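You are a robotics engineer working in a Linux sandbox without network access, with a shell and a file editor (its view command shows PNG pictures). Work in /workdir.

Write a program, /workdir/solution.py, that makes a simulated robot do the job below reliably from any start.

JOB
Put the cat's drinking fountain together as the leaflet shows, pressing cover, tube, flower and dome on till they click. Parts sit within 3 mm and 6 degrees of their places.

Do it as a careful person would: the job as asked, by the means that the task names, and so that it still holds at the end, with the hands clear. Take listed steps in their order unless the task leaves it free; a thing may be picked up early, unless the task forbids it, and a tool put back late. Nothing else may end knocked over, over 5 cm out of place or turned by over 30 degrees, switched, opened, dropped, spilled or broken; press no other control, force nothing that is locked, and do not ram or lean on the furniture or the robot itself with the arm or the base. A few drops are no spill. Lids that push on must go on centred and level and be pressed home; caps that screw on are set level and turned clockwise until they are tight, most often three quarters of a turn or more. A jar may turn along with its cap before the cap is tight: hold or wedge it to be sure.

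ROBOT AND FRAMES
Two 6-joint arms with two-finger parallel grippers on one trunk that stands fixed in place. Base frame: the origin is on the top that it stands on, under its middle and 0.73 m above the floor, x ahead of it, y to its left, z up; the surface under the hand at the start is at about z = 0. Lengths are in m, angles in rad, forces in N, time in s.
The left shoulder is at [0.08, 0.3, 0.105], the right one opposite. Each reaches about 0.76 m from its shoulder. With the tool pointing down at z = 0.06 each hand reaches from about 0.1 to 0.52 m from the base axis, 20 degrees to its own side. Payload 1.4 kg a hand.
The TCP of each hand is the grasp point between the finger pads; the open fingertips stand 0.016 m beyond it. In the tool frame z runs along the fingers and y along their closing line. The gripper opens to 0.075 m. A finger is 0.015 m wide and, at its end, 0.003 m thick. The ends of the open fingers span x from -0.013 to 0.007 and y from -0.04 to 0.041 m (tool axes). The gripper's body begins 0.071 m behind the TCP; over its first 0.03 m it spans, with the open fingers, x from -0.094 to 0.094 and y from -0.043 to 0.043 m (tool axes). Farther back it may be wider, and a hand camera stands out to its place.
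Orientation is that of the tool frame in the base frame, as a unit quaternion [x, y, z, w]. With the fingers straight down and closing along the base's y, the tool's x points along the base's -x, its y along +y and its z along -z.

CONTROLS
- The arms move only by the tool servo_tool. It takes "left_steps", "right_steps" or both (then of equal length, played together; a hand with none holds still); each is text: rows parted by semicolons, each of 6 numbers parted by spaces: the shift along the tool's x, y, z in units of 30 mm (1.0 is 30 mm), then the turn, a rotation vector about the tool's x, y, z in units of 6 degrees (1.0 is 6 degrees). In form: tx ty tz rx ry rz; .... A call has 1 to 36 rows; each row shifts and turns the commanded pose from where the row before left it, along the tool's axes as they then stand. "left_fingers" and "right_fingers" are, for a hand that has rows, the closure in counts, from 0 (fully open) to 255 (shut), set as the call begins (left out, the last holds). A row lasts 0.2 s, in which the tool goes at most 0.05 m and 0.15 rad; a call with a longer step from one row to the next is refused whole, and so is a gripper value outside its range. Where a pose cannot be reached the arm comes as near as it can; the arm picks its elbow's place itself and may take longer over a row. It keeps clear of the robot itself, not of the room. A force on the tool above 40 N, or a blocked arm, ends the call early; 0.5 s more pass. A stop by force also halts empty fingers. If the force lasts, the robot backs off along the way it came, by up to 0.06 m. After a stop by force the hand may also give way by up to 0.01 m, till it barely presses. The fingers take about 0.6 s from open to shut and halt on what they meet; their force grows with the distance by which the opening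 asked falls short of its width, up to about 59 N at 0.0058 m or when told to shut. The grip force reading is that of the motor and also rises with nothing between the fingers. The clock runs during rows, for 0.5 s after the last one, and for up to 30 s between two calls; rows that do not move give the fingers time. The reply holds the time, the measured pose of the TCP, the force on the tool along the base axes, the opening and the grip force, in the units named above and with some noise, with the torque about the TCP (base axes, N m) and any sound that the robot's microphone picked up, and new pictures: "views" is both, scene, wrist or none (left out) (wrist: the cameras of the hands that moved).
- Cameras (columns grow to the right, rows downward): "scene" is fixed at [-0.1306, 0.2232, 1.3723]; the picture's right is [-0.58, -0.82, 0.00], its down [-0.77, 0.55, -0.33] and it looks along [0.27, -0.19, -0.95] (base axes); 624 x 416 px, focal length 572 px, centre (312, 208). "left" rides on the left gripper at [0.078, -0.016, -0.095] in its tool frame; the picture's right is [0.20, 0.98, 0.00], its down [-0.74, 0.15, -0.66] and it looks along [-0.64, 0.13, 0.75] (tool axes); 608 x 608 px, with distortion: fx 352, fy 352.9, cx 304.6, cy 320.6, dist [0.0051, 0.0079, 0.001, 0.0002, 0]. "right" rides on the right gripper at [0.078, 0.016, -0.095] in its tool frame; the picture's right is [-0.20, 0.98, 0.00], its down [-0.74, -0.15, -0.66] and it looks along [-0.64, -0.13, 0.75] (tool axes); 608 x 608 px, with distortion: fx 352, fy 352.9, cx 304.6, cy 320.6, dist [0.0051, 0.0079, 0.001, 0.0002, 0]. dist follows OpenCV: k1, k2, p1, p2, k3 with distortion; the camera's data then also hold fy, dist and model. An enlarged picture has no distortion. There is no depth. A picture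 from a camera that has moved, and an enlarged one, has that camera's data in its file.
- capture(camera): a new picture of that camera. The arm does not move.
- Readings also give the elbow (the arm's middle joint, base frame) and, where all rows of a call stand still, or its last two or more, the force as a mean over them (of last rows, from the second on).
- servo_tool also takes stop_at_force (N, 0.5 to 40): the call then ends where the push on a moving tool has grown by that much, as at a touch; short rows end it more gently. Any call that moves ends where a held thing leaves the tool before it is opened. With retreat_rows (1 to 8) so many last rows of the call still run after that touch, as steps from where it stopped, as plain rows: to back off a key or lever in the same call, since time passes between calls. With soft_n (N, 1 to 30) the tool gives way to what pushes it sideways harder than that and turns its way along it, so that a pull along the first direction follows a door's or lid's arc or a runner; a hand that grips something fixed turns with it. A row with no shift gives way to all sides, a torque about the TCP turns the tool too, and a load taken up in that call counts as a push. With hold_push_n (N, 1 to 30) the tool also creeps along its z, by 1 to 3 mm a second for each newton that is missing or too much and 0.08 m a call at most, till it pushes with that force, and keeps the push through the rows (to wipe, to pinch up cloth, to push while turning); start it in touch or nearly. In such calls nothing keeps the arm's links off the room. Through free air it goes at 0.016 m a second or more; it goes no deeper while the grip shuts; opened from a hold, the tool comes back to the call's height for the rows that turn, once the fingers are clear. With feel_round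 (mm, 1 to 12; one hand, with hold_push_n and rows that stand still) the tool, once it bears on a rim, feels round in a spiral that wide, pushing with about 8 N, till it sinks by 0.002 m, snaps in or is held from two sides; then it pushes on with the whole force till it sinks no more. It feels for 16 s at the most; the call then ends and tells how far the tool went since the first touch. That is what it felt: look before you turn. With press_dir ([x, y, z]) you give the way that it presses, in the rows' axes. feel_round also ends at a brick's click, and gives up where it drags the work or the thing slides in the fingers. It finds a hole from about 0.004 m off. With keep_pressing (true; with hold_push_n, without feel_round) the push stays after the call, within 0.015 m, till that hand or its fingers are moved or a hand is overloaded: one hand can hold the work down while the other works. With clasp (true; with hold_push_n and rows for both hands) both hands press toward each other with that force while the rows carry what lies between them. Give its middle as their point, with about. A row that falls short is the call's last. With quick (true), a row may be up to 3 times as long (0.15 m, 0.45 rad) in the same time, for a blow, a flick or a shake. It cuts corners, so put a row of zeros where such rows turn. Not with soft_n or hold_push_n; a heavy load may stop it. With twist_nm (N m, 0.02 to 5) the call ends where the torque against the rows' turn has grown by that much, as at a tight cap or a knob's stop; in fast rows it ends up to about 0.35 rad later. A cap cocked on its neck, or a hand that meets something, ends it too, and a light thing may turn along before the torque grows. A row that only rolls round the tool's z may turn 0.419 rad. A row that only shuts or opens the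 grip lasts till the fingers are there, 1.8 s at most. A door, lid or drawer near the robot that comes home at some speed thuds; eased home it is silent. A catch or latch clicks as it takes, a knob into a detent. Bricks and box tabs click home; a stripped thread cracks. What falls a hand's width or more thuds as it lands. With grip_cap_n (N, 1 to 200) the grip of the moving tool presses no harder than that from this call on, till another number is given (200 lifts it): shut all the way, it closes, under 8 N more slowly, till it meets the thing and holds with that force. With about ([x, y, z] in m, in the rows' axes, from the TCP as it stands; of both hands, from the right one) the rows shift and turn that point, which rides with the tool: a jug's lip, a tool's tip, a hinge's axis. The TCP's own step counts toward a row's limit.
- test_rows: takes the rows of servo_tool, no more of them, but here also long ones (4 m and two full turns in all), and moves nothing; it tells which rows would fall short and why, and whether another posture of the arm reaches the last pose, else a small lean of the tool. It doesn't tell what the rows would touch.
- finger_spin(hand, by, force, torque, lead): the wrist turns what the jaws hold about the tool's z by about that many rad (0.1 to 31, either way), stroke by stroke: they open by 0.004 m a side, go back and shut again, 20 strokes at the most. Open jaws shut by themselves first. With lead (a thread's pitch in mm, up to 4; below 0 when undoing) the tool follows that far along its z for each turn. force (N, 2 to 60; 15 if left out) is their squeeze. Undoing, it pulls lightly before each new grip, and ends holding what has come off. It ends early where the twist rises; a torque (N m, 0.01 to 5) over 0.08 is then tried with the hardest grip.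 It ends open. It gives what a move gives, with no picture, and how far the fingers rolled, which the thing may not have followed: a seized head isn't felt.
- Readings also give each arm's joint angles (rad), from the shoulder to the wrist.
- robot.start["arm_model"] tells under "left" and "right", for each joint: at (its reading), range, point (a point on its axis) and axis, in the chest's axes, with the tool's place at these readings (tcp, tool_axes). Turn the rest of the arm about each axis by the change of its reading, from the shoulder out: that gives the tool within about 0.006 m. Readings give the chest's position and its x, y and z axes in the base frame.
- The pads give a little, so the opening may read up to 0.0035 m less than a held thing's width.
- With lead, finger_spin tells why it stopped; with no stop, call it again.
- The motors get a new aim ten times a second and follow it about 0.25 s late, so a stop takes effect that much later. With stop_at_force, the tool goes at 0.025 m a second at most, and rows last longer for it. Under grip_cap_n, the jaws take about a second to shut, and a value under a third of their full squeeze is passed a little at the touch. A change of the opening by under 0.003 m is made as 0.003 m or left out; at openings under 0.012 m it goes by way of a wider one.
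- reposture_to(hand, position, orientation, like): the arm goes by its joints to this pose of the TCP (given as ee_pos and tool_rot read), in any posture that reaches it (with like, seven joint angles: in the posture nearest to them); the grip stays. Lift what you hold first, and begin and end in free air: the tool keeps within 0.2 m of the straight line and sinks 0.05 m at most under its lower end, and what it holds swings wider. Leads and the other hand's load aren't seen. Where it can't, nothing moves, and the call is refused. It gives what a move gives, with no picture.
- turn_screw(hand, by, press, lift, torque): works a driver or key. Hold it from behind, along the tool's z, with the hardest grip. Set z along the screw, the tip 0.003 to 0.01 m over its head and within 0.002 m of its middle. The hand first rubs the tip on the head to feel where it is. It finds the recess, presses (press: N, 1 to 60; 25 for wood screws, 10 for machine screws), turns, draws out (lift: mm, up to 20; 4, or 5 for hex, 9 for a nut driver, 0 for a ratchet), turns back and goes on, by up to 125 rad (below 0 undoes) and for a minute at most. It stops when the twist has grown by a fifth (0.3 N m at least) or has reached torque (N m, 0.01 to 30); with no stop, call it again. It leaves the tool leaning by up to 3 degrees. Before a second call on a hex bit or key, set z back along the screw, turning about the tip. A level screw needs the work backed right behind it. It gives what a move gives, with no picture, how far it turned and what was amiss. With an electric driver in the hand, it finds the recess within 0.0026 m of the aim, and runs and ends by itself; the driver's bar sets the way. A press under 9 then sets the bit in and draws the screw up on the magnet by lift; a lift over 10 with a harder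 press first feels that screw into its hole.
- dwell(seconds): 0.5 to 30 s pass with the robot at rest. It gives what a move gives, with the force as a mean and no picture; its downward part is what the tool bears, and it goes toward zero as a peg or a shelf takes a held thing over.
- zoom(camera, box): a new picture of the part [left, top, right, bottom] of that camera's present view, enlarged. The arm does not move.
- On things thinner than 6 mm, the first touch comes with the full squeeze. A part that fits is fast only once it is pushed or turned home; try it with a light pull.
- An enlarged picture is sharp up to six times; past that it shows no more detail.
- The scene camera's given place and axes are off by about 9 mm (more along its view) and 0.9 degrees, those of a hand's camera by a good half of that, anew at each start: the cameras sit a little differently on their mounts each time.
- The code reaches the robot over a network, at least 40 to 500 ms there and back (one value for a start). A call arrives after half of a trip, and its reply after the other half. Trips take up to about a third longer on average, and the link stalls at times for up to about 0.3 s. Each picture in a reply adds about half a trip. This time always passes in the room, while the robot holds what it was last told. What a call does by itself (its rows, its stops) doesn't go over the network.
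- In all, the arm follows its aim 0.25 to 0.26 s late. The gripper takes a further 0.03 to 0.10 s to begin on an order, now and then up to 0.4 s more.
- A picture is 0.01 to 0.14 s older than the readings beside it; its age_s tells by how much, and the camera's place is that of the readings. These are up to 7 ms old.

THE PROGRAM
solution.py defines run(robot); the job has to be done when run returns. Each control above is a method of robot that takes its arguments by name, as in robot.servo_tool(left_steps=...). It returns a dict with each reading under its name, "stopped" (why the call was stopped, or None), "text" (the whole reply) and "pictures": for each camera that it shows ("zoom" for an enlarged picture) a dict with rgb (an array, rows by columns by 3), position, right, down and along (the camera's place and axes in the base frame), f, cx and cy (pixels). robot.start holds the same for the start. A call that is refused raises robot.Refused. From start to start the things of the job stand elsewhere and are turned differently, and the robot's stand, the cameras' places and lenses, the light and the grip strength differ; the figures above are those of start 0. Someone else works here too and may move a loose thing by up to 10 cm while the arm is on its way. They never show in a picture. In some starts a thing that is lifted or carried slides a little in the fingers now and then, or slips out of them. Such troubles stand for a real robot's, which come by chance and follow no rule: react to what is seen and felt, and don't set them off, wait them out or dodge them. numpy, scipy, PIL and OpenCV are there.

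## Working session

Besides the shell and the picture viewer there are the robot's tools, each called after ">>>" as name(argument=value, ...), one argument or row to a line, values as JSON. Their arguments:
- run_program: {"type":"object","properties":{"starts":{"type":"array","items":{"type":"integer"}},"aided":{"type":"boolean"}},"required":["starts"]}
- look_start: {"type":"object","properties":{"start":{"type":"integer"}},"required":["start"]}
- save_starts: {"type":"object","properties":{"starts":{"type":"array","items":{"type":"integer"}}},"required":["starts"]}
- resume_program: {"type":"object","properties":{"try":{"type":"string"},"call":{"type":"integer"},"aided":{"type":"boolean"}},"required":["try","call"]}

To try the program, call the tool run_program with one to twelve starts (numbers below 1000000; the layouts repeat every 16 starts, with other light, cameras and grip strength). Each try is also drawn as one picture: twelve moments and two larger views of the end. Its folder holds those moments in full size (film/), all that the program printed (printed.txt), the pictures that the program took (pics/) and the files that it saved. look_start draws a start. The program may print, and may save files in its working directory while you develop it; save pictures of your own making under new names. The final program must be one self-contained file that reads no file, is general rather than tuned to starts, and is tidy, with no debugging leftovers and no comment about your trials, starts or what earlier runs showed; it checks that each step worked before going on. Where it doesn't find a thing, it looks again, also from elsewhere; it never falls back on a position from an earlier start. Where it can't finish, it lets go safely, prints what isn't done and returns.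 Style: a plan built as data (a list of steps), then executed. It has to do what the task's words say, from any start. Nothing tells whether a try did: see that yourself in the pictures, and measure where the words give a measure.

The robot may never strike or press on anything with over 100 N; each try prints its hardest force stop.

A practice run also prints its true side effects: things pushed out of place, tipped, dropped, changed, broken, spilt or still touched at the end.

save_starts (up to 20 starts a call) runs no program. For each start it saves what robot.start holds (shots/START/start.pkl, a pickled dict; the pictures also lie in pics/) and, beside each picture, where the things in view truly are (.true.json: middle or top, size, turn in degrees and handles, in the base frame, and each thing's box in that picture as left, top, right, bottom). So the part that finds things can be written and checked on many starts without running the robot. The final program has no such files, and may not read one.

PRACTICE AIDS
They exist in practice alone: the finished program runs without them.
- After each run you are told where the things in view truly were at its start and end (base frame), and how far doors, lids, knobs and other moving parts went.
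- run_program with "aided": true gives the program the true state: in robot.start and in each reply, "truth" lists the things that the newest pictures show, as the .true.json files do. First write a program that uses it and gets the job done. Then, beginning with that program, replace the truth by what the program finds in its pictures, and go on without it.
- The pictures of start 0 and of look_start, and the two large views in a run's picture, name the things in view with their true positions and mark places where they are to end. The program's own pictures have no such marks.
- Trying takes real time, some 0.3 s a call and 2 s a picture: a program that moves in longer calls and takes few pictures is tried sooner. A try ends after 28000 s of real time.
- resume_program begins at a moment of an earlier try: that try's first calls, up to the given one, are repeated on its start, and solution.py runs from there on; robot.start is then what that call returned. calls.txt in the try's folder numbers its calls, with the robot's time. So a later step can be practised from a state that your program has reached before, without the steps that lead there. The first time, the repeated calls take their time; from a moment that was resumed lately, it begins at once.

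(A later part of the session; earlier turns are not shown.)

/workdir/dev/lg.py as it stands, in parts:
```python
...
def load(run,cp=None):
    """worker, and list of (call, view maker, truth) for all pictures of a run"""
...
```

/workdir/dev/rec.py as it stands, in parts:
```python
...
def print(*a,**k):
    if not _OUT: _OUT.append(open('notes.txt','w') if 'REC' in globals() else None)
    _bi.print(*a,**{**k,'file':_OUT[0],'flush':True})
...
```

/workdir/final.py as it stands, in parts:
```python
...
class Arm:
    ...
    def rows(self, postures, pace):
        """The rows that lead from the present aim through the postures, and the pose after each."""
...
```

View /workdir/runs/043_start170/film.png

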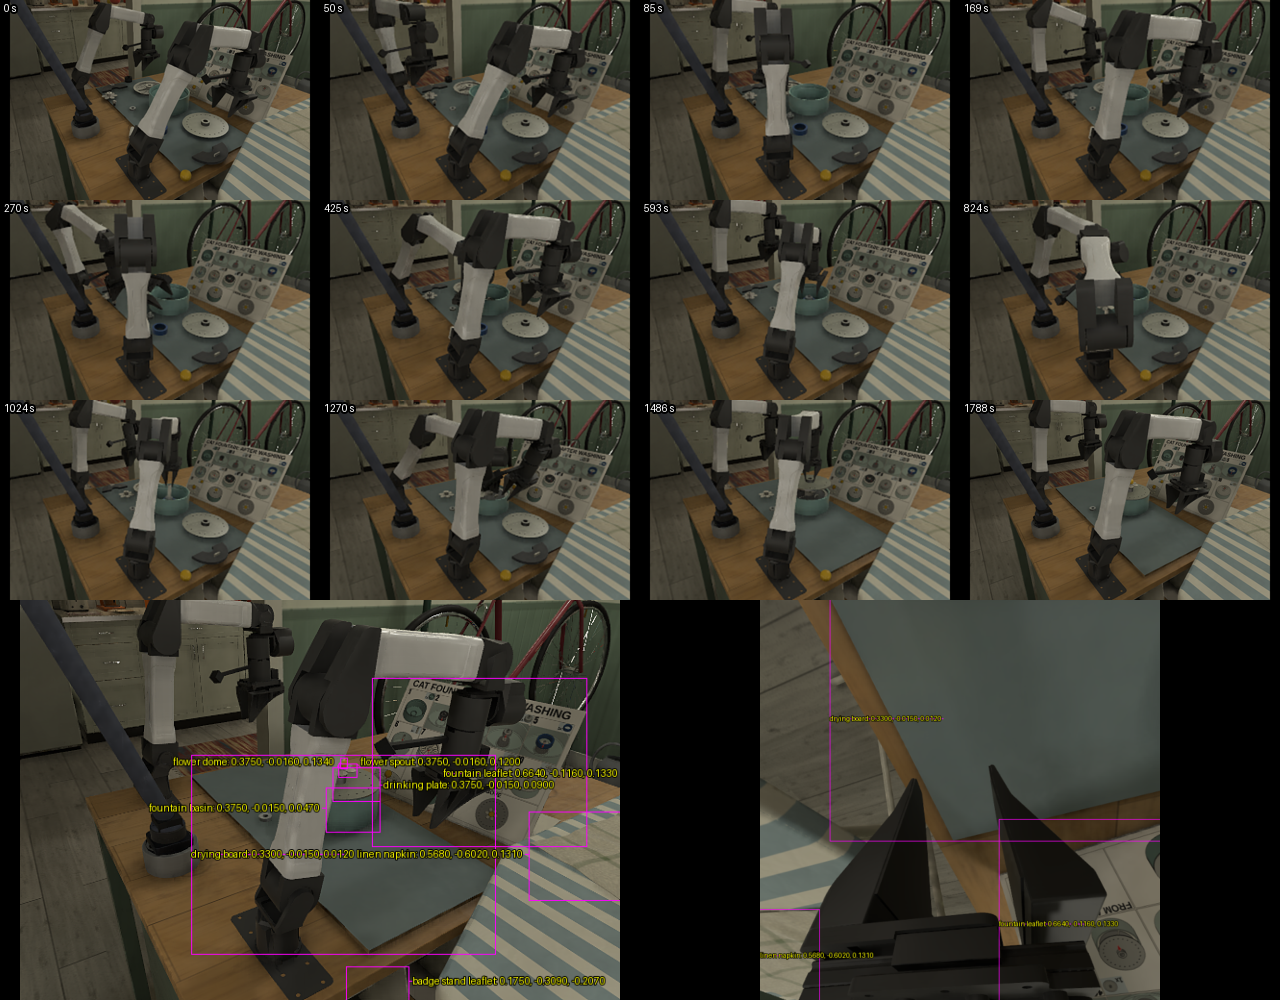

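```bash
cd /workdir && ls runs/043_start170/pics | sed -n '1,6p;200,206p'; grep -v "servo_tool$\|zoom$\|capture$\|test_rows$" runs/043_start170/calls.txt | head; cat runs/043_start170/pics/$(ls runs/043_start170/pics | grep json | sed -n 100p); cat runs/043_start170/printed.txt
```

```text
000_left.json
000_left.png
000_right.json
000_right.png
000_scene.json
000_scene.png
367_zoom.png
368_zoom.json
368_zoom.png
375_zoom.json
375_zoom.png
376_zoom.json
376_zoom.png
{"position": [0.1678, 0.0095, 0.1549], "right": [0.8456, 0.5316, -0.0496], "down": [0.327, -0.4421, 0.8353], "along": [0.422, -0.7225, -0.5476], "f": 1059.8, "cx": 305.7, "cy": 437.9, "age_s": 0.047}cover: the cover is no longer where it was
The fountain is put together.
```

```bash
cd /workdir && cat > dev/t80.py <<'EOF'
"""montage of the last picture of each visit to the basin: t80.py OUT size RUN..."""
import sys,glob,json,os,numpy as np,cv2
out,size=sys.argv[1],int(sys.argv[2]); rows=[]
for run in sys.argv[3:]:
    s=int(run.split('start')[-1]); ax=np.array([.375,.035 if s%16 in(11,15) else -.015])
    hits=[]
    for j in sorted(glob.glob(run+'/pics/*_zoom.json'),key=lambda p:int(os.path.basename(p).split('_')[0])):
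        c=json.load(open(j)); p=np.array(c['position'])
        d=np.array(c['along'])+np.array(c['right'])*(304-c['cx'])/c['f']+np.array(c['down'])*(304-c['cy'])/c['f']
        t=(ax-p[:2])@d[:2]/(d[:2]@d[:2]); q=p+t*d
        hits.append((j,np.linalg.norm(q[:2]-ax)<.045 and -.02<q[2]<.17 and t>.11))
    ends=[hits[k][0] for k in range(len(hits)) if hits[k][1] and not any(h for _,h in hits[k+1:k+4]) and sum(h for _,h in hits[max(0,k-4):k+1])>2]
    tiles=[]
    for j in ends:
        im=cv2.imread(j[:-4]+'png'); im=np.clip(im*(200/np.percentile(im,97)),0,255).astype(np.uint8)
        im=cv2.resize(im,(size,size),interpolation=cv2.INTER_AREA); cv2.putText(im,'%d:%s'%(s,os.path.basename(j).split('_')[0]),(2,12),0,.4,(0,0,255),1); tiles.append(im)
    print(s,[os.path.basename(j).split('_')[0] for j in ends]); rows.append(tiles)
n=max(map(len,rows))
cv2.imwrite(out,np.vstack([np.hstack(r+[np.zeros((size,size,3),np.uint8)]*(n-len(r))) for r in rows]))
EOF
python dev/t80.py pics/a.png 150 runs/043_start16[0-5]; python dev/t80.py pics/b.png 150 runs/043_start16[6-9] runs/043_start17[01]
```

```text
160 ['166', '212', '256', '376', '601', '668', '715', '763', '815', '856', '903']
161 ['147', '201', '292', '359', '549', '606', '667', '723', '773', '809', '857']
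162 ['143', '195', '238', '367', '585', '650', '701', '755', '777', '850', '902', '964']
163 ['219', '293', '350', '438', '668', '739', '788', '893', '952', '998', '1053']
164 ['152', '205', '243', '302', '517', '584', '661', '731', '807', '842', '898']
165 ['136', '190', '260', '306', '368', '560', '627', '715', '808', '872', '935', '996']
166 ['146', '206', '249', '344', '537', '602', '706', '760', '807', '847', '911']
167 ['159', '227', '268', '334', '554', '636', '709', '784', '832', '872', '936']
168 ['154', '198', '242', '296', '514', '580', '633', '725', '808', '889', '956']
169 ['146', '201', '241', '296', '529', '601', '671', '782', '834', '880', '932']
170 ['145', '189', '252', '316', '510', '571', '649', '724', '780', '815', '874']
171 ['144', '203', '240', '309', '507', '563', '617', '659', '728', '767', '836']
```

View /workdir/pics/a.png

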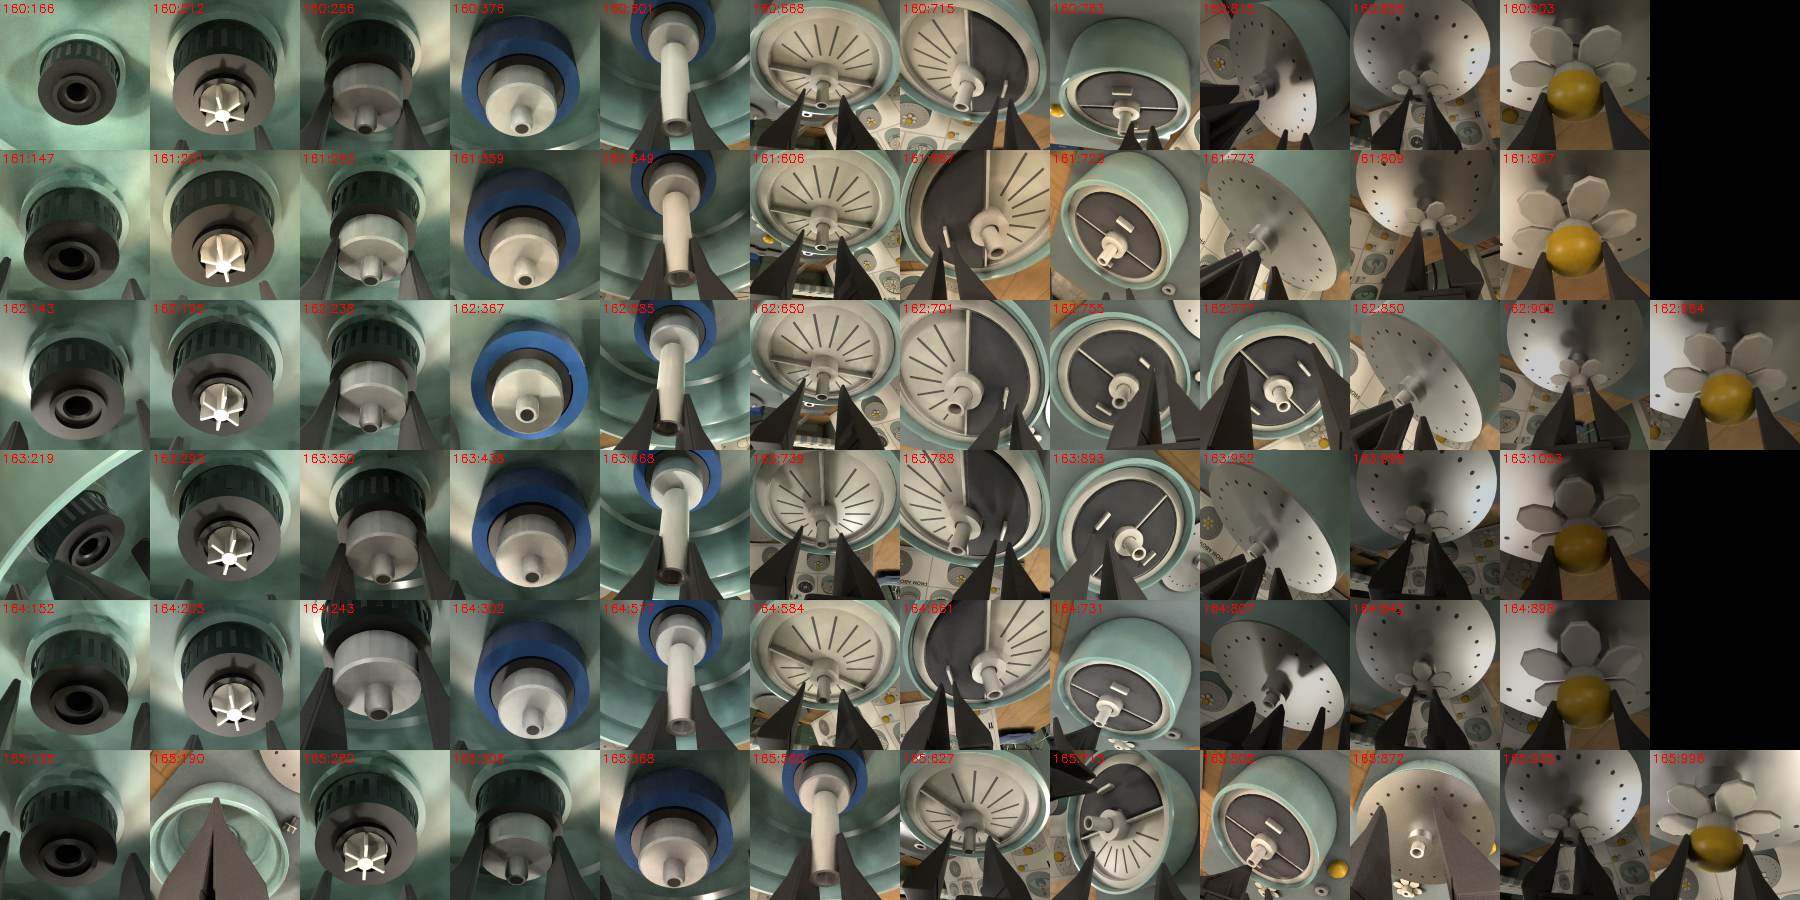

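View /workdir/pics/b.png

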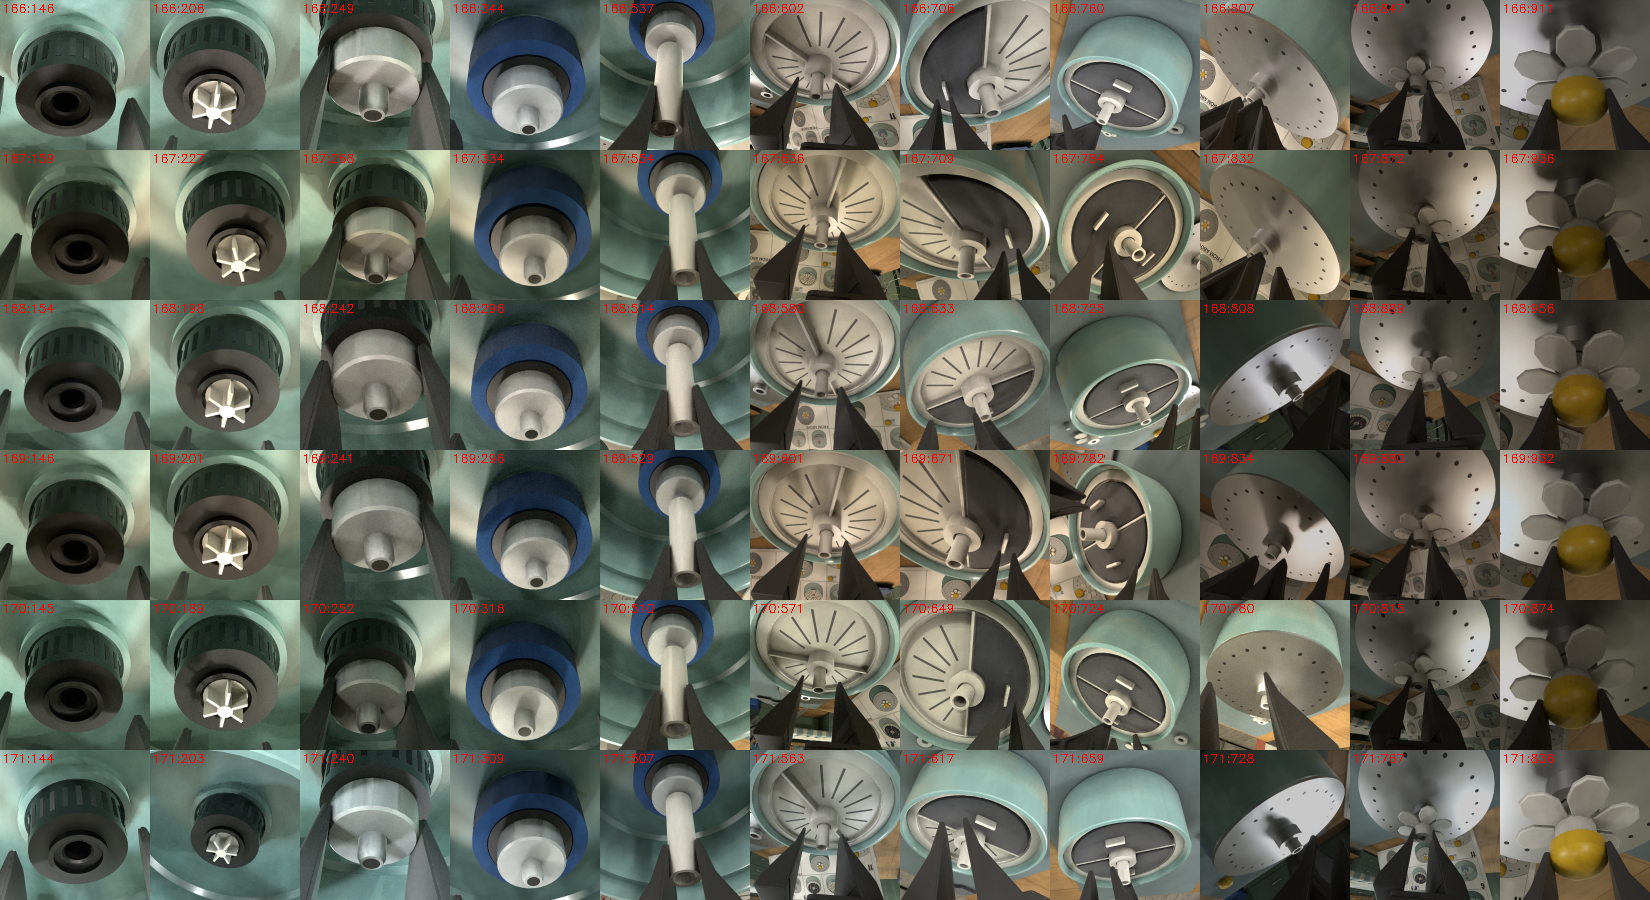

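```bash
cd /workdir && sed -n 125,150p runs/043_start165/calls.txt; cat dev/t76.py; cd dev; for g in '041*' '042*' '040*' '039*' '038*' '035*'; do python t76.py "$g" 2>&1 | cut -c1-220 | tail -12; done
```

```text
125 205.2 s servo_tool
126 207.6 s servo_tool
127 207.7 s zoom
128 210.6 s servo_tool
129 213.0 s servo_tool
130 215.4 s servo_tool
131 217.8 s servo_tool
132 219.1 s servo_tool
133 220.1 s servo_tool
134 221.1 s servo_tool
135 222.1 s servo_tool
136 225.4 s servo_tool
137 226.7 s servo_tool
138 226.8 s zoom
139 228.0 s test_rows
140 229.4 s servo_tool
141 229.5 s zoom
142 233.9 s servo_tool
143 234.3 s test_rows
144 238.3 s servo_tool
145 238.4 s zoom
146 238.8 s test_rows
147 246.7 s servo_tool
148 247.9 s servo_tool
149 248.0 s zoom
150 248.6 s test_rows
import glob,pickle,numpy as np,re,sys
np.set_printoptions(precision=3,suppress=True,linewidth=170)
for d in sorted(glob.glob('/workdir/runs/'+sys.argv[1])):
    last=None; grip={}
    try: f=open(d+'/log.pks','rb')
    except: continue
    while True:
        try: n,name,kw,r=pickle.load(f)
        except Exception: break
        if name=='servo_tool':
            for s in 'left','right':
                if kw.get(s+'_fingers',0)>0: grip[s]=(r['time'],np.array(r[s+'_ee_pos']))
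            if 'left the tool' in str(r.get('stopped')):
                s='left' if 'left_steps' in kw else 'right'
                print(d[-12:],n,s,'gap',r[s+'_finger_gap'],'at',np.array(r[s+'_ee_pos']),'gripped %.0f s before at'%(r['time']-grip[s][0]),grip[s][1],r.get('heard'))
041_start130 222 right gap 0.0544 at [ 0.219 -0.147  0.033] gripped 0 s before at [ 0.219 -0.147  0.033] None
041_start132 633 left gap 0.0004 at [0.396 0.195 0.064] gripped 4 s before at [0.394 0.196 0.037] None
041_start133 240 right gap 0.056 at [ 0.173 -0.135  0.034] gripped 0 s before at [ 0.173 -0.135  0.034] None
041_start134 234 right gap 0.056 at [ 0.22  -0.152  0.03 ] gripped 0 s before at [ 0.22  -0.152  0.03 ] None
041_start136 602 left gap 0.0 at [0.097 0.152 0.082] gripped 9 s before at [0.137 0.185 0.022] thud
041_start141 255 right gap 0.0561 at [ 0.183 -0.168  0.031] gripped 0 s before at [ 0.183 -0.168  0.031] None
041_start142 229 left gap 0.0544 at [ 0.132 -0.116  0.035] gripped 0 s before at [ 0.132 -0.116  0.035] None
041_start142 697 right gap 0.0041 at [ 0.366 -0.24   0.064] gripped 4 s before at [ 0.365 -0.241  0.037] None
041_start143 340 left gap 0.056 at [0.091 0.141 0.026] gripped 0 s before at [0.091 0.141 0.026] None
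042_start151 649 left gap 0.0 at [0.464 0.213 0.058] gripped 3 s before at [0.465 0.214 0.038] None
042_start152 747 right gap 0.0098 at [ 0.413 -0.21   0.162] gripped 12 s before at [ 0.399 -0.223  0.04 ] None
042_start154 256 right gap 0.0562 at [ 0.222 -0.147  0.039] gripped 0 s before at [ 0.222 -0.147  0.039] None
042_start156 280 left gap 0.056 at [ 0.191 -0.14   0.037] gripped 0 s before at [ 0.191 -0.14   0.037] None
042_start157 270 right gap 0.0559 at [ 0.183 -0.169  0.032] gripped 0 s before at [ 0.183 -0.169  0.032] None
039_start115 267 right gap 0.0559 at [ 0.242 -0.178  0.03 ] gripped 0 s before at [ 0.242 -0.178  0.03 ] None
039_start119 253 right gap 0.0559 at [ 0.211 -0.208  0.03 ] gripped 0 s before at [ 0.211 -0.208  0.03 ] None
039_start127 230 right gap 0.0559 at [0.095 0.15  0.029] gripped 0 s before at [0.095 0.15  0.029] None
038_start101 188 right gap 0.0542 at [ 0.174 -0.133  0.035] gripped 0 s before at [ 0.174 -0.133  0.035] None
038_start101 213 right gap 0.0542 at [ 0.173 -0.133  0.034] gripped 0 s before at [ 0.173 -0.133  0.034] None
038_start101 243 left gap 0.0559 at [ 0.186 -0.123  0.035] gripped 0 s before at [ 0.186 -0.123  0.035] None
/038_start96 220 right gap 0.056 at [ 0.15  -0.212  0.027] gripped 0 s before at [ 0.15  -0.212  0.027] None
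/038_start98 228 right gap 0.0556 at [ 0.221 -0.144  0.033] gripped 0 s before at [ 0.221 -0.144  0.033] None
```

```bash
cd /workdir && cat dev/rec.py dev/x7.py dev/lg.py dev/show.py; cat src/25_fit.py
```

```text
import pickle as _pickle, time as _time, os as _os
np.set_printoptions(precision=1,suppress=True,linewidth=170)
_U=np.array([MM,MM,MM,DEG,DEG,DEG])
_NAMES={'fountain basin':'basin','cordless pump':'pump','impeller':'impeller','impeller cover':'cover','foam ring':'foam ring','riser tube':'tube','filter dish':'dish','carbon filter':'filter','drinking plate':'plate','flower spout':'flower','flower dome':'dome'}
import resource as _res, traceback as _tb
cv2.setNumThreads(1)
class Rec:
    def __init__(s,robot):
        s.robot=robot; s.start=robot.start; s.Refused=robot.Refused; s.file=open('log.pks','wb'); s.last=robot.start; s.truth={}; s.n=0; s.t=0; globals()['REC']=s; s.t0=_time.time(); s.put('start',{},robot.start)
    def put(s,name,kw,r):
        r=dict(r)
        if r.get('pictures'): r['pictures']={k:{**p,'rgb':cv2.imencode('.jpg',np.asarray(p['rgb'],np.uint8),[cv2.IMWRITE_JPEG_QUALITY,93,cv2.IMWRITE_JPEG_SAMPLING_FACTOR,cv2.IMWRITE_JPEG_SAMPLING_FACTOR_444])[1]} for k,p in r['pictures'].items()}
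        _pickle.dump((s.n,name,kw,r),s.file); s.file.flush()
    def __getattr__(s,name):
        if name.startswith('__'): raise AttributeError(name)
        def call(**kw):
            r=getattr(s.robot,name)(**kw); s.n+=1; s.put(name,kw,r); s.t=r.get('time',s.t); s.last=r if 'left_ee_pos' in r else getattr(s,'last',0)
            for t in r.get('truth') or []: s.truth[t['name'],t['centre'][1]>0 if t['name']=='carbon filter' else 0]=t
            if r.get('stopped') or r.get('heard'): NOTE('  !!',r.get('stopped'),r.get('heard'))
            return r
        return call
    def save(s): pass
import builtins as _bi
_OUT=[]
def print(*a,**k):
    if not _OUT: _OUT.append(open('notes.txt','w') if 'REC' in globals() else None)
    _bi.print(*a,**{**k,'file':_OUT[0],'flush':True})
def _draw(v,items,others=()):
    a=np.clip(v.rgb*(150/max(40,np.percentile(v.rgb,85))),0,255).astype(np.uint8)
    for k,(sh,T) in enumerate(items):
        pts,tan=v.visible_edges(sh,T,[it for j,it in enumerate(items) if j!=k]+list(others))
        if not len(pts): continue
        o,d,_,_=edge_terms(v,pts,tan,T)
        for u,dd in zip(v.project(carry(T,pts)),d): cv2.circle(a,tuple((u*16).astype(int)),20,(0,255,0) if dd<1.2 else (255,0,0),-1,cv2.LINE_AA,4)
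    return a
_N=[0]
def _shot(tag,v,items,others=()):
    _N[0]+=1; cv2.imwrite('d%03d_%s.jpg'%(_N[0],tag.replace(' ','_')),_draw(v,items,others)[...,::-1]); return _N[0]
def _true(thing,pose):
    ts=[t for t in REC.truth.values() if _NAMES.get(t['name'])==thing.kind]
    if not ts: return ''
    m=carry(pose,Z*thing.shape.height/2); t=min(ts,key=lambda t:np.linalg.norm(m-t['centre']))
    return 'err%s tilt %.1f/%d'%((m-t['centre'])/MM,angle(pose[:3,2],Z)/DEG,t['tilt'])
def NOTE(tag,*a):
    out=[]
    if len(a)>2 and isinstance(a[0],Thing):
        thing,fit,views=a[:3]; a=a[3:]; out+=[thing.kind]
        if fit: out+=['sup %.2f n%d'%(fit.support,fit.count),_true(thing,fit.pose),'pic',*[_shot(tag+'_'+thing.kind,v,[(thing.shape,fit.pose)]) for v in views]]
    for x in a:
        if isinstance(x,np.ndarray) and x.shape==(6,): x=x/_U
        elif isinstance(x,np.ndarray) and x.shape==(3,): x=x/MM
        elif isinstance(x,float): x=round(x,4)
        out.append(x)
    print('#%d t%.0f'%(REC.n,REC.t),tag,*out,flush=True)
def checkpoint(w,name):
    st=dict(n=REC.n,truth=REC.truth,things={k:(t.pose,t.fitted) for k,t in w.room.things.items()},board=w.room.board.pose,start=REC.start,
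        arms=[dict(true=vars(a.true),held=[k for k,t in w.room.things.items() if t is a.held],hold=a.hold and vars(a.hold),**{k:getattr(a,k) for k in ('mount_error','finger_mount','grip','aim','reading','posture','gap')}) for a in w.arms])
    _pickle.dump(st,open('cp_%s.pkl'%name.replace(' ','_'),'wb'))
    print('CHECKPOINT',name,'call',REC.n)
def restore(cls,robot,path):
    st=_pickle.load(open(path,'rb')); robot.start=st['start']; robot.n=st['n']; robot.truth=st['truth']; w=cls(robot); w.room.board.pose=st['board']
    for k,(p,f) in st['things'].items(): w.room[k].pose=p; w.room[k].fitted=f
    for a,d in zip(w.arms,st['arms']):
        d=dict(d); a.true=Linkage.__new__(Linkage); vars(a.true).update(d.pop('true')); h=d.pop('held'); a.held=w.room[h[0]] if h else None; h=d.pop('hold'); a.hold=next((x for st_ in PLAN for x in (st_.hold,*st_.spares) if vars(x)==h),None); vars(a).update(d)
    return w
def SHOT(tag,v,items,others,s1,n1,s2,n2,*a): NOTE(tag,v.arm.name[0],'pic',_shot(tag,v,items,others),'%.2f/%d %.2f/%d'%(s1,n1,s2,n2),*a)
def state(a,tag=''): r=REC.last; NOTE('  state',tag,'aim-read',between(a.reading,a.aim),'F',np.array(r.get(a.name+'_mean force',r[a.name+'_contact_force'])).tolist(),'gap',a.gap,r['stopped'],[l for l in r['text'].split('\n') if not l.startswith(('left_','right_','chest','time')) and 'joints allow' not in l and l.strip()])
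def tr(kind): print('   truth',[(t['centre'],t['tilt']) for t in REC.truth.values() if _NAMES.get(t['name'])==kind])
def resume(robot,path,n=None):
    now=robot.start; robot=Rec(robot); w=restore(Builder,robot,'/workdir/runs/'+path+'.pkl')
    if n:
        robot.n=n
        for a in w.arms: a.read(now); a.aim=a.reading
    return robot,w
def tryit(f,*a):
    for k in range(3):
        try: return f(*a)
        except Mishap as e: NOTE('MISHAP',str(e))
    raise Exception('gave up')
def snap(a,pts,tag='snap'): v=a.look(pts); print('pic',_shot(tag,v,[])); return v

def usage(): return 'real %.0f cpu %.0f rss %.0f'%(_time.time()-REC.t0,_time.process_time(),_res.getrusage(0).ru_maxrss/1e3)
def go(w,first,last=99):
    for step in PLAN[first:last]:
        ok=w.build(step); NOTE('STEP',step.part,ok,usage()); tr(w.room[step.part].kind); checkpoint(w,step.part)
        if not ok: break
    w.finish(); _bi.print('ENDED',step.part,ok,usage())
def full(robot,last=99):
    robot=Rec(robot); w=Builder(robot)
    try:
        w.survey(); NOTE('STEP survey',usage())
        for t in w.room.things.values(): print('  ',t.kind,'missing' if t.pose is None else _true(t,t.pose))
        checkpoint(w,'survey'); go(w,0,last)
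    except Exception: print(_tb.format_exc()); raise
def cap(seconds):
    _send=Arm.send
    def send(self,*a,**k):
        if _time.time()-REC.t0>seconds: raise SystemExit
        return _send(self,*a,**k)
    Arm.send=send
def run(robot):
    global ATTEMPTS
    ATTEMPTS=5
    robot=Rec(robot); w=Builder(robot); T=lambda n: robot.truth[n,0]; cap(10000)
    _g=Builder.gauge
    def gauge(self,step):
        h=_g(self,step); up=T('riser tube')['tilt']<90
        print('GAUGE %.2f up %s'%(h,up),T('riser tube')['centre'],T('flower spout')['centre'],T('flower spout')['tilt'])
        return h
    Builder.gauge=gauge
    out=[]
    try:
        w.survey(); NOTE('STEP survey',usage())
        for t in w.room.things.values(): print('  ',t.kind,'missing' if t.pose is None else _true(t,t.pose))
        checkpoint(w,'survey')
        for step in PLAN:
            ok=w.build(step); NOTE('STEP',step.part,ok,usage()); tr(w.room[step.part].kind); checkpoint(w,step.part)
            if not ok:
                out.append(step.part)
                if step.part not in('impeller','foam ring','first filter','second filter','flower'): break
                w.finish()
        w.finish()
    except SystemExit: print('TIME UP'); out.append('TIME')
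    except Exception: print(_tb.format_exc()); out.append('EXC')
    _bi.print('ENDED',step.part,out,usage())
from geo import *
import glob,sys,os
np.set_printoptions(precision=2,suppress=True,linewidth=170)
U=np.array([MM,MM,MM,DEG,DEG,DEG])
exec(open('/workdir/dev/rec.py').read())
class Dummy: pass
def load(run,cp=None):
    """worker, and list of (call, view maker, truth) for all pictures of a run"""
    d=glob.glob(f'/workdir/runs/{run}')[0]; log=pickle.load(open(d+'/log.pkl','rb'))
    cp=glob.glob(f'/workdir/runs/{cp}')[0] if cp else d+'/cp_survey.pkl'
    w=restore(Builder,Dummy(),cp); n0=pickle.load(open(cp,'rb'))['n'] if not cp.startswith(d) else 0
    for a in w.arms: a.held=None
    out={}; tr=dict(pickle.load(open(cp,'rb'))['truth']); last=None
    for i,(name,kw,r) in enumerate(log):
        for t in r.get('truth') or []: tr[t['name'],t['centre'][1]>0 if t['name']=='carbon filter' else 0]=t
        if 'left_ee_pos' in r and name!='start': last=r
        if name in('zoom','capture') and last is not None:
            def mk(r=r,kw=kw,last=last):
                for a in w.arms: a.read(last)
                a=w.arms[kw['camera']=='right']; return a.view_of(list(r['pictures'].values())[0])
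            out[i+n0]=(mk,dict(tr))
    return w,out
def tru(tr,kind): return [t for t in tr.values() if NAMES.get(t['name'])==kind][0]

def records(d):
    with open(d+'/log.pks','rb') as f:
        while True:
            try: yield pickle.load(f)
            except Exception: return
def unpack(p): return {**p,'rgb':cv2.imdecode(p['rgb'],1)}
def load2(run,cp='survey'):
    d=glob.glob(f'/workdir/runs/{run}')[0]; w=restore(Builder,Dummy(),(glob.glob(f'/workdir/runs/{cp}.pkl') or [d+f'/cp_{cp}.pkl'])[0])
    out={}; tr={}; last=None; R={}
    for n,name,kw,r in records(d):
        for t in r.get('truth') or []: tr[t['name'],t['centre'][1]>0 if t['name']=='carbon filter' else 0]=t
        if 'left_ee_pos' in r: last=r
        R[n]=(name,kw,r)
        if name in('zoom','capture'):
            def mk(r=r,kw=kw,last=last):
                for a in w.arms: a.read(last)
                a=w.arms[kw['camera']=='right']; return a.view_of(unpack(list(r['pictures'].values())[0]))
            out[n]=(mk,dict(tr))
    return w,out,R
import sys,glob
from mont import *
run=sys.argv[1]; d=glob.glob(f'/workdir/runs/{run}')[0]; size=int(sys.argv[2]); fs=[]
for a in sys.argv[3:]:
    if '-' in a and a[0].isdigit(): lo,hi=map(int,a.split('-')); fs+=[f for k in range(lo,hi+1) for f in glob.glob(f'{d}/d{k:03d}_*')]
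    elif a.isdigit(): fs+=glob.glob(f'{d}/d{int(a):03d}_*')
    else: fs+=sorted(glob.glob(f'{d}/{a}'))
mont([np.array(Image.open(f).convert('RGB')) for f in fs],'/workdir/pics/a.png',cols=min(len(fs),max(1,1600//size)),size=size,tags=[f.split('/')[-1][:-4] for f in fs])

@dataclass
class Fit:
    pose: np.ndarray
    support: float          # the share of the expected edges that the pictures show
    count: int              # how many edge points were expected in view
    doubt: np.ndarray       # covariance of the pose


def doubt_of(shift, tilt, spin=0.0, axes=np.eye(3), pivot=(0, 0, 0)):
    """The covariance of a pose: it may shift along the room's axes, and tilt and spin about
    its own, round a point of its own."""
    spreads = np.r_[np.broadcast_to(shift, 3), np.broadcast_to(tilt, 2), spin] + 2e-5
    effect = np.eye(6)
    effect[:3, 3:], effect[3:, 3:] = np.cross(axes @ pivot, axes.T).T, axes
    return effect @ np.diag(spreads ** 2) @ effect.T


def doubt_along(axes, shifts, turns, lever=(0, 0, 0)):
    """The covariance of a pose that may shift along the given axes, and turn about them round
    a point at the end of the lever."""
    effect = np.kron(np.eye(2), axes)
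    effect[:3, 3:] = np.cross(lever, axes.T).T
    return effect @ np.diag(np.r_[shifts, turns] ** 2) @ effect.T


def root(matrix):
    """The symmetric square root of a covariance or of its inverse."""
    values, vectors = np.linalg.eigh(matrix)
    return vectors * np.sqrt(np.maximum(values, 0)) @ vectors.T


def grain(view, pose):
    """How many pixels a model's edge may be off: one, or more where the picture is very fine."""
    return max(1.0, 0.13 * MM * view.f / np.linalg.norm(pose[:3, 3] - view.eye))


def edge_terms(view, points, tangents, pose):
    """Offsets and distances of model edges from the picture's, in grains; their slopes by the
    pose; and how much each point counts, which is less where its edge is seen end on."""
    placed, tangents = carry(pose, points), tangents @ pose[:3, :3].T
    offsets, distance, slope = (term / grain(view, pose) for term in view.match(placed, tangents))
    counts = 1 - np.sum(tangents * unit(placed - view.eye), 1) ** 2
    return offsets, distance, np.c_[slope, np.cross(placed - pose[:3, 3], slope)], counts


def refine(views, shape, pose, prior, doubt, others=(), reach=5.0):
    """Pulls the model's edges onto the nearest edges of the pictures."""
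    belief = np.linalg.inv(doubt)
    for k, width in enumerate(np.r_[np.geomspace(reach, 1.5, 7), 1.5, 1.5]):
        if k % 4 == 0:
            edges = [view.visible_edges(shape, pose, others) for view in views]
            if sum(len(points) for points, _ in edges) < 12:
                return Fit(pose, 0.0, 0, doubt)
        terms = [edge_terms(view, *seen, pose) for view, seen in zip(views, edges) if len(seen[0])]
        offsets, distance, slope, counts = map(np.concatenate, zip(*terms))
        weights = counts * np.maximum(1 - (distance / width) ** 2, 0) ** 2
        weights *= min(1, 60 / (weights.sum() + 1)) / (0.3 * width) ** 2
        knowledge = belief + slope.T @ (slope * weights[:, None])
        pull = slope.T @ (weights * offsets) + belief @ between(pose, prior)
        pose = nudged(pose, np.linalg.solve(knowledge, pull))
    support = np.sum(counts * np.exp(-0.5 * distance ** 2)) / (counts.sum() + 5)
    return Fit(pose, float(support), counts.sum(), np.linalg.inv(knowledge))


def search(view, shape, prior, doubt, others=(), keep=4, draws=1200):
    """Likely poses within the doubt round the prior, found by a swarm of trial poses."""
    random = np.random.default_rng(0)
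    points, tangents = view.visible_edges(shape, prior, others)
    if len(points) < 12:
        return []
    _, _, slope, counts = edge_terms(view, points, tangents, prior)
    chosen = np.argsort(random.exponential(size=len(counts)) / (counts + 1e-6))[:130]
    points, tangents, slope = points[chosen], tangents[chosen], slope[chosen]
    sensitivity, belief = slope.T @ slope / len(points), np.linalg.inv(doubt)
    normals = view.edge_normals(carry(prior, points), tangents @ prior[:3, :3].T)
    bins = np.round(np.arctan2(normals[:, 1], normals[:, 0]) / np.pi * View.BINS).astype(int) % View.BINS
    arms, pixel = points @ prior[:3, :3].T, grain(view, prior)
    steps = random.standard_normal((draws, 6)) @ root(doubt)
    widest = np.clip(np.sqrt(np.trace(sensitivity @ doubt)) / 3, 2.5, 14)
    for width in np.geomspace(widest, 1.8, 5):
        turns = Rotation.from_rotvec(steps[:, 3:]).as_matrix()
        pixels = view.project(arms @ turns.transpose(0, 2, 1) + (prior[:3, 3] + steps[:, :3])[:, None])
        columns, rows = np.moveaxis(np.clip(pixels + 0.5, 0, view.size - 1).astype(int), -1, 0)
        scores = np.mean(np.exp(-0.5 * (view.gaps[bins, rows, columns] / (4 * width * pixel)) ** 2), 1)
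        scores -= 0.004 * np.sum(steps @ belief * steps, 1)
        best = steps[np.argsort(-scores)[:draws // 12]]
        jitter = root(np.linalg.inv(sensitivity / (0.4 * width) ** 2 + 4 * belief))
        steps = np.repeat(best, 12, 0)
        steps = np.vstack([best, steps + random.standard_normal(steps.shape) @ jitter])
    found = []
    for step in best:
        if all((step - other) @ sensitivity @ (step - other) > 2.5 ** 2 for other in found):
            found.append(step)
    return [nudged(prior, step) for step in found[:keep]]


def locate(views, shape, prior, doubt, others=(), keep=4):
    """The best fit of a shape within the doubt round the prior; the first view leads."""
    starts = search(views[0], shape, prior, doubt, others, keep) or [prior]
    fits = [refine(views, shape, start, prior, doubt, others) for start in starts]
    belief = np.linalg.inv(doubt)

    def merit(fit):
        step = between(prior, fit.pose)
        return fit.support - 0.004 * step @ belief @ step
    return max(fits, key=merit)


def fuse(prior, doubt, fits):
    """The pose that agrees best with several independent fits."""
    weights = [np.linalg.inv(fit.doubt) for fit in fits]
    knowledge = np.linalg.inv(doubt) + sum(weights)
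    pull = sum((weight @ between(prior, fit.pose) for weight, fit in zip(weights, fits)), np.zeros(6))
    return nudged(prior, np.linalg.solve(knowledge, pull)), np.linalg.inv(knowledge)
```

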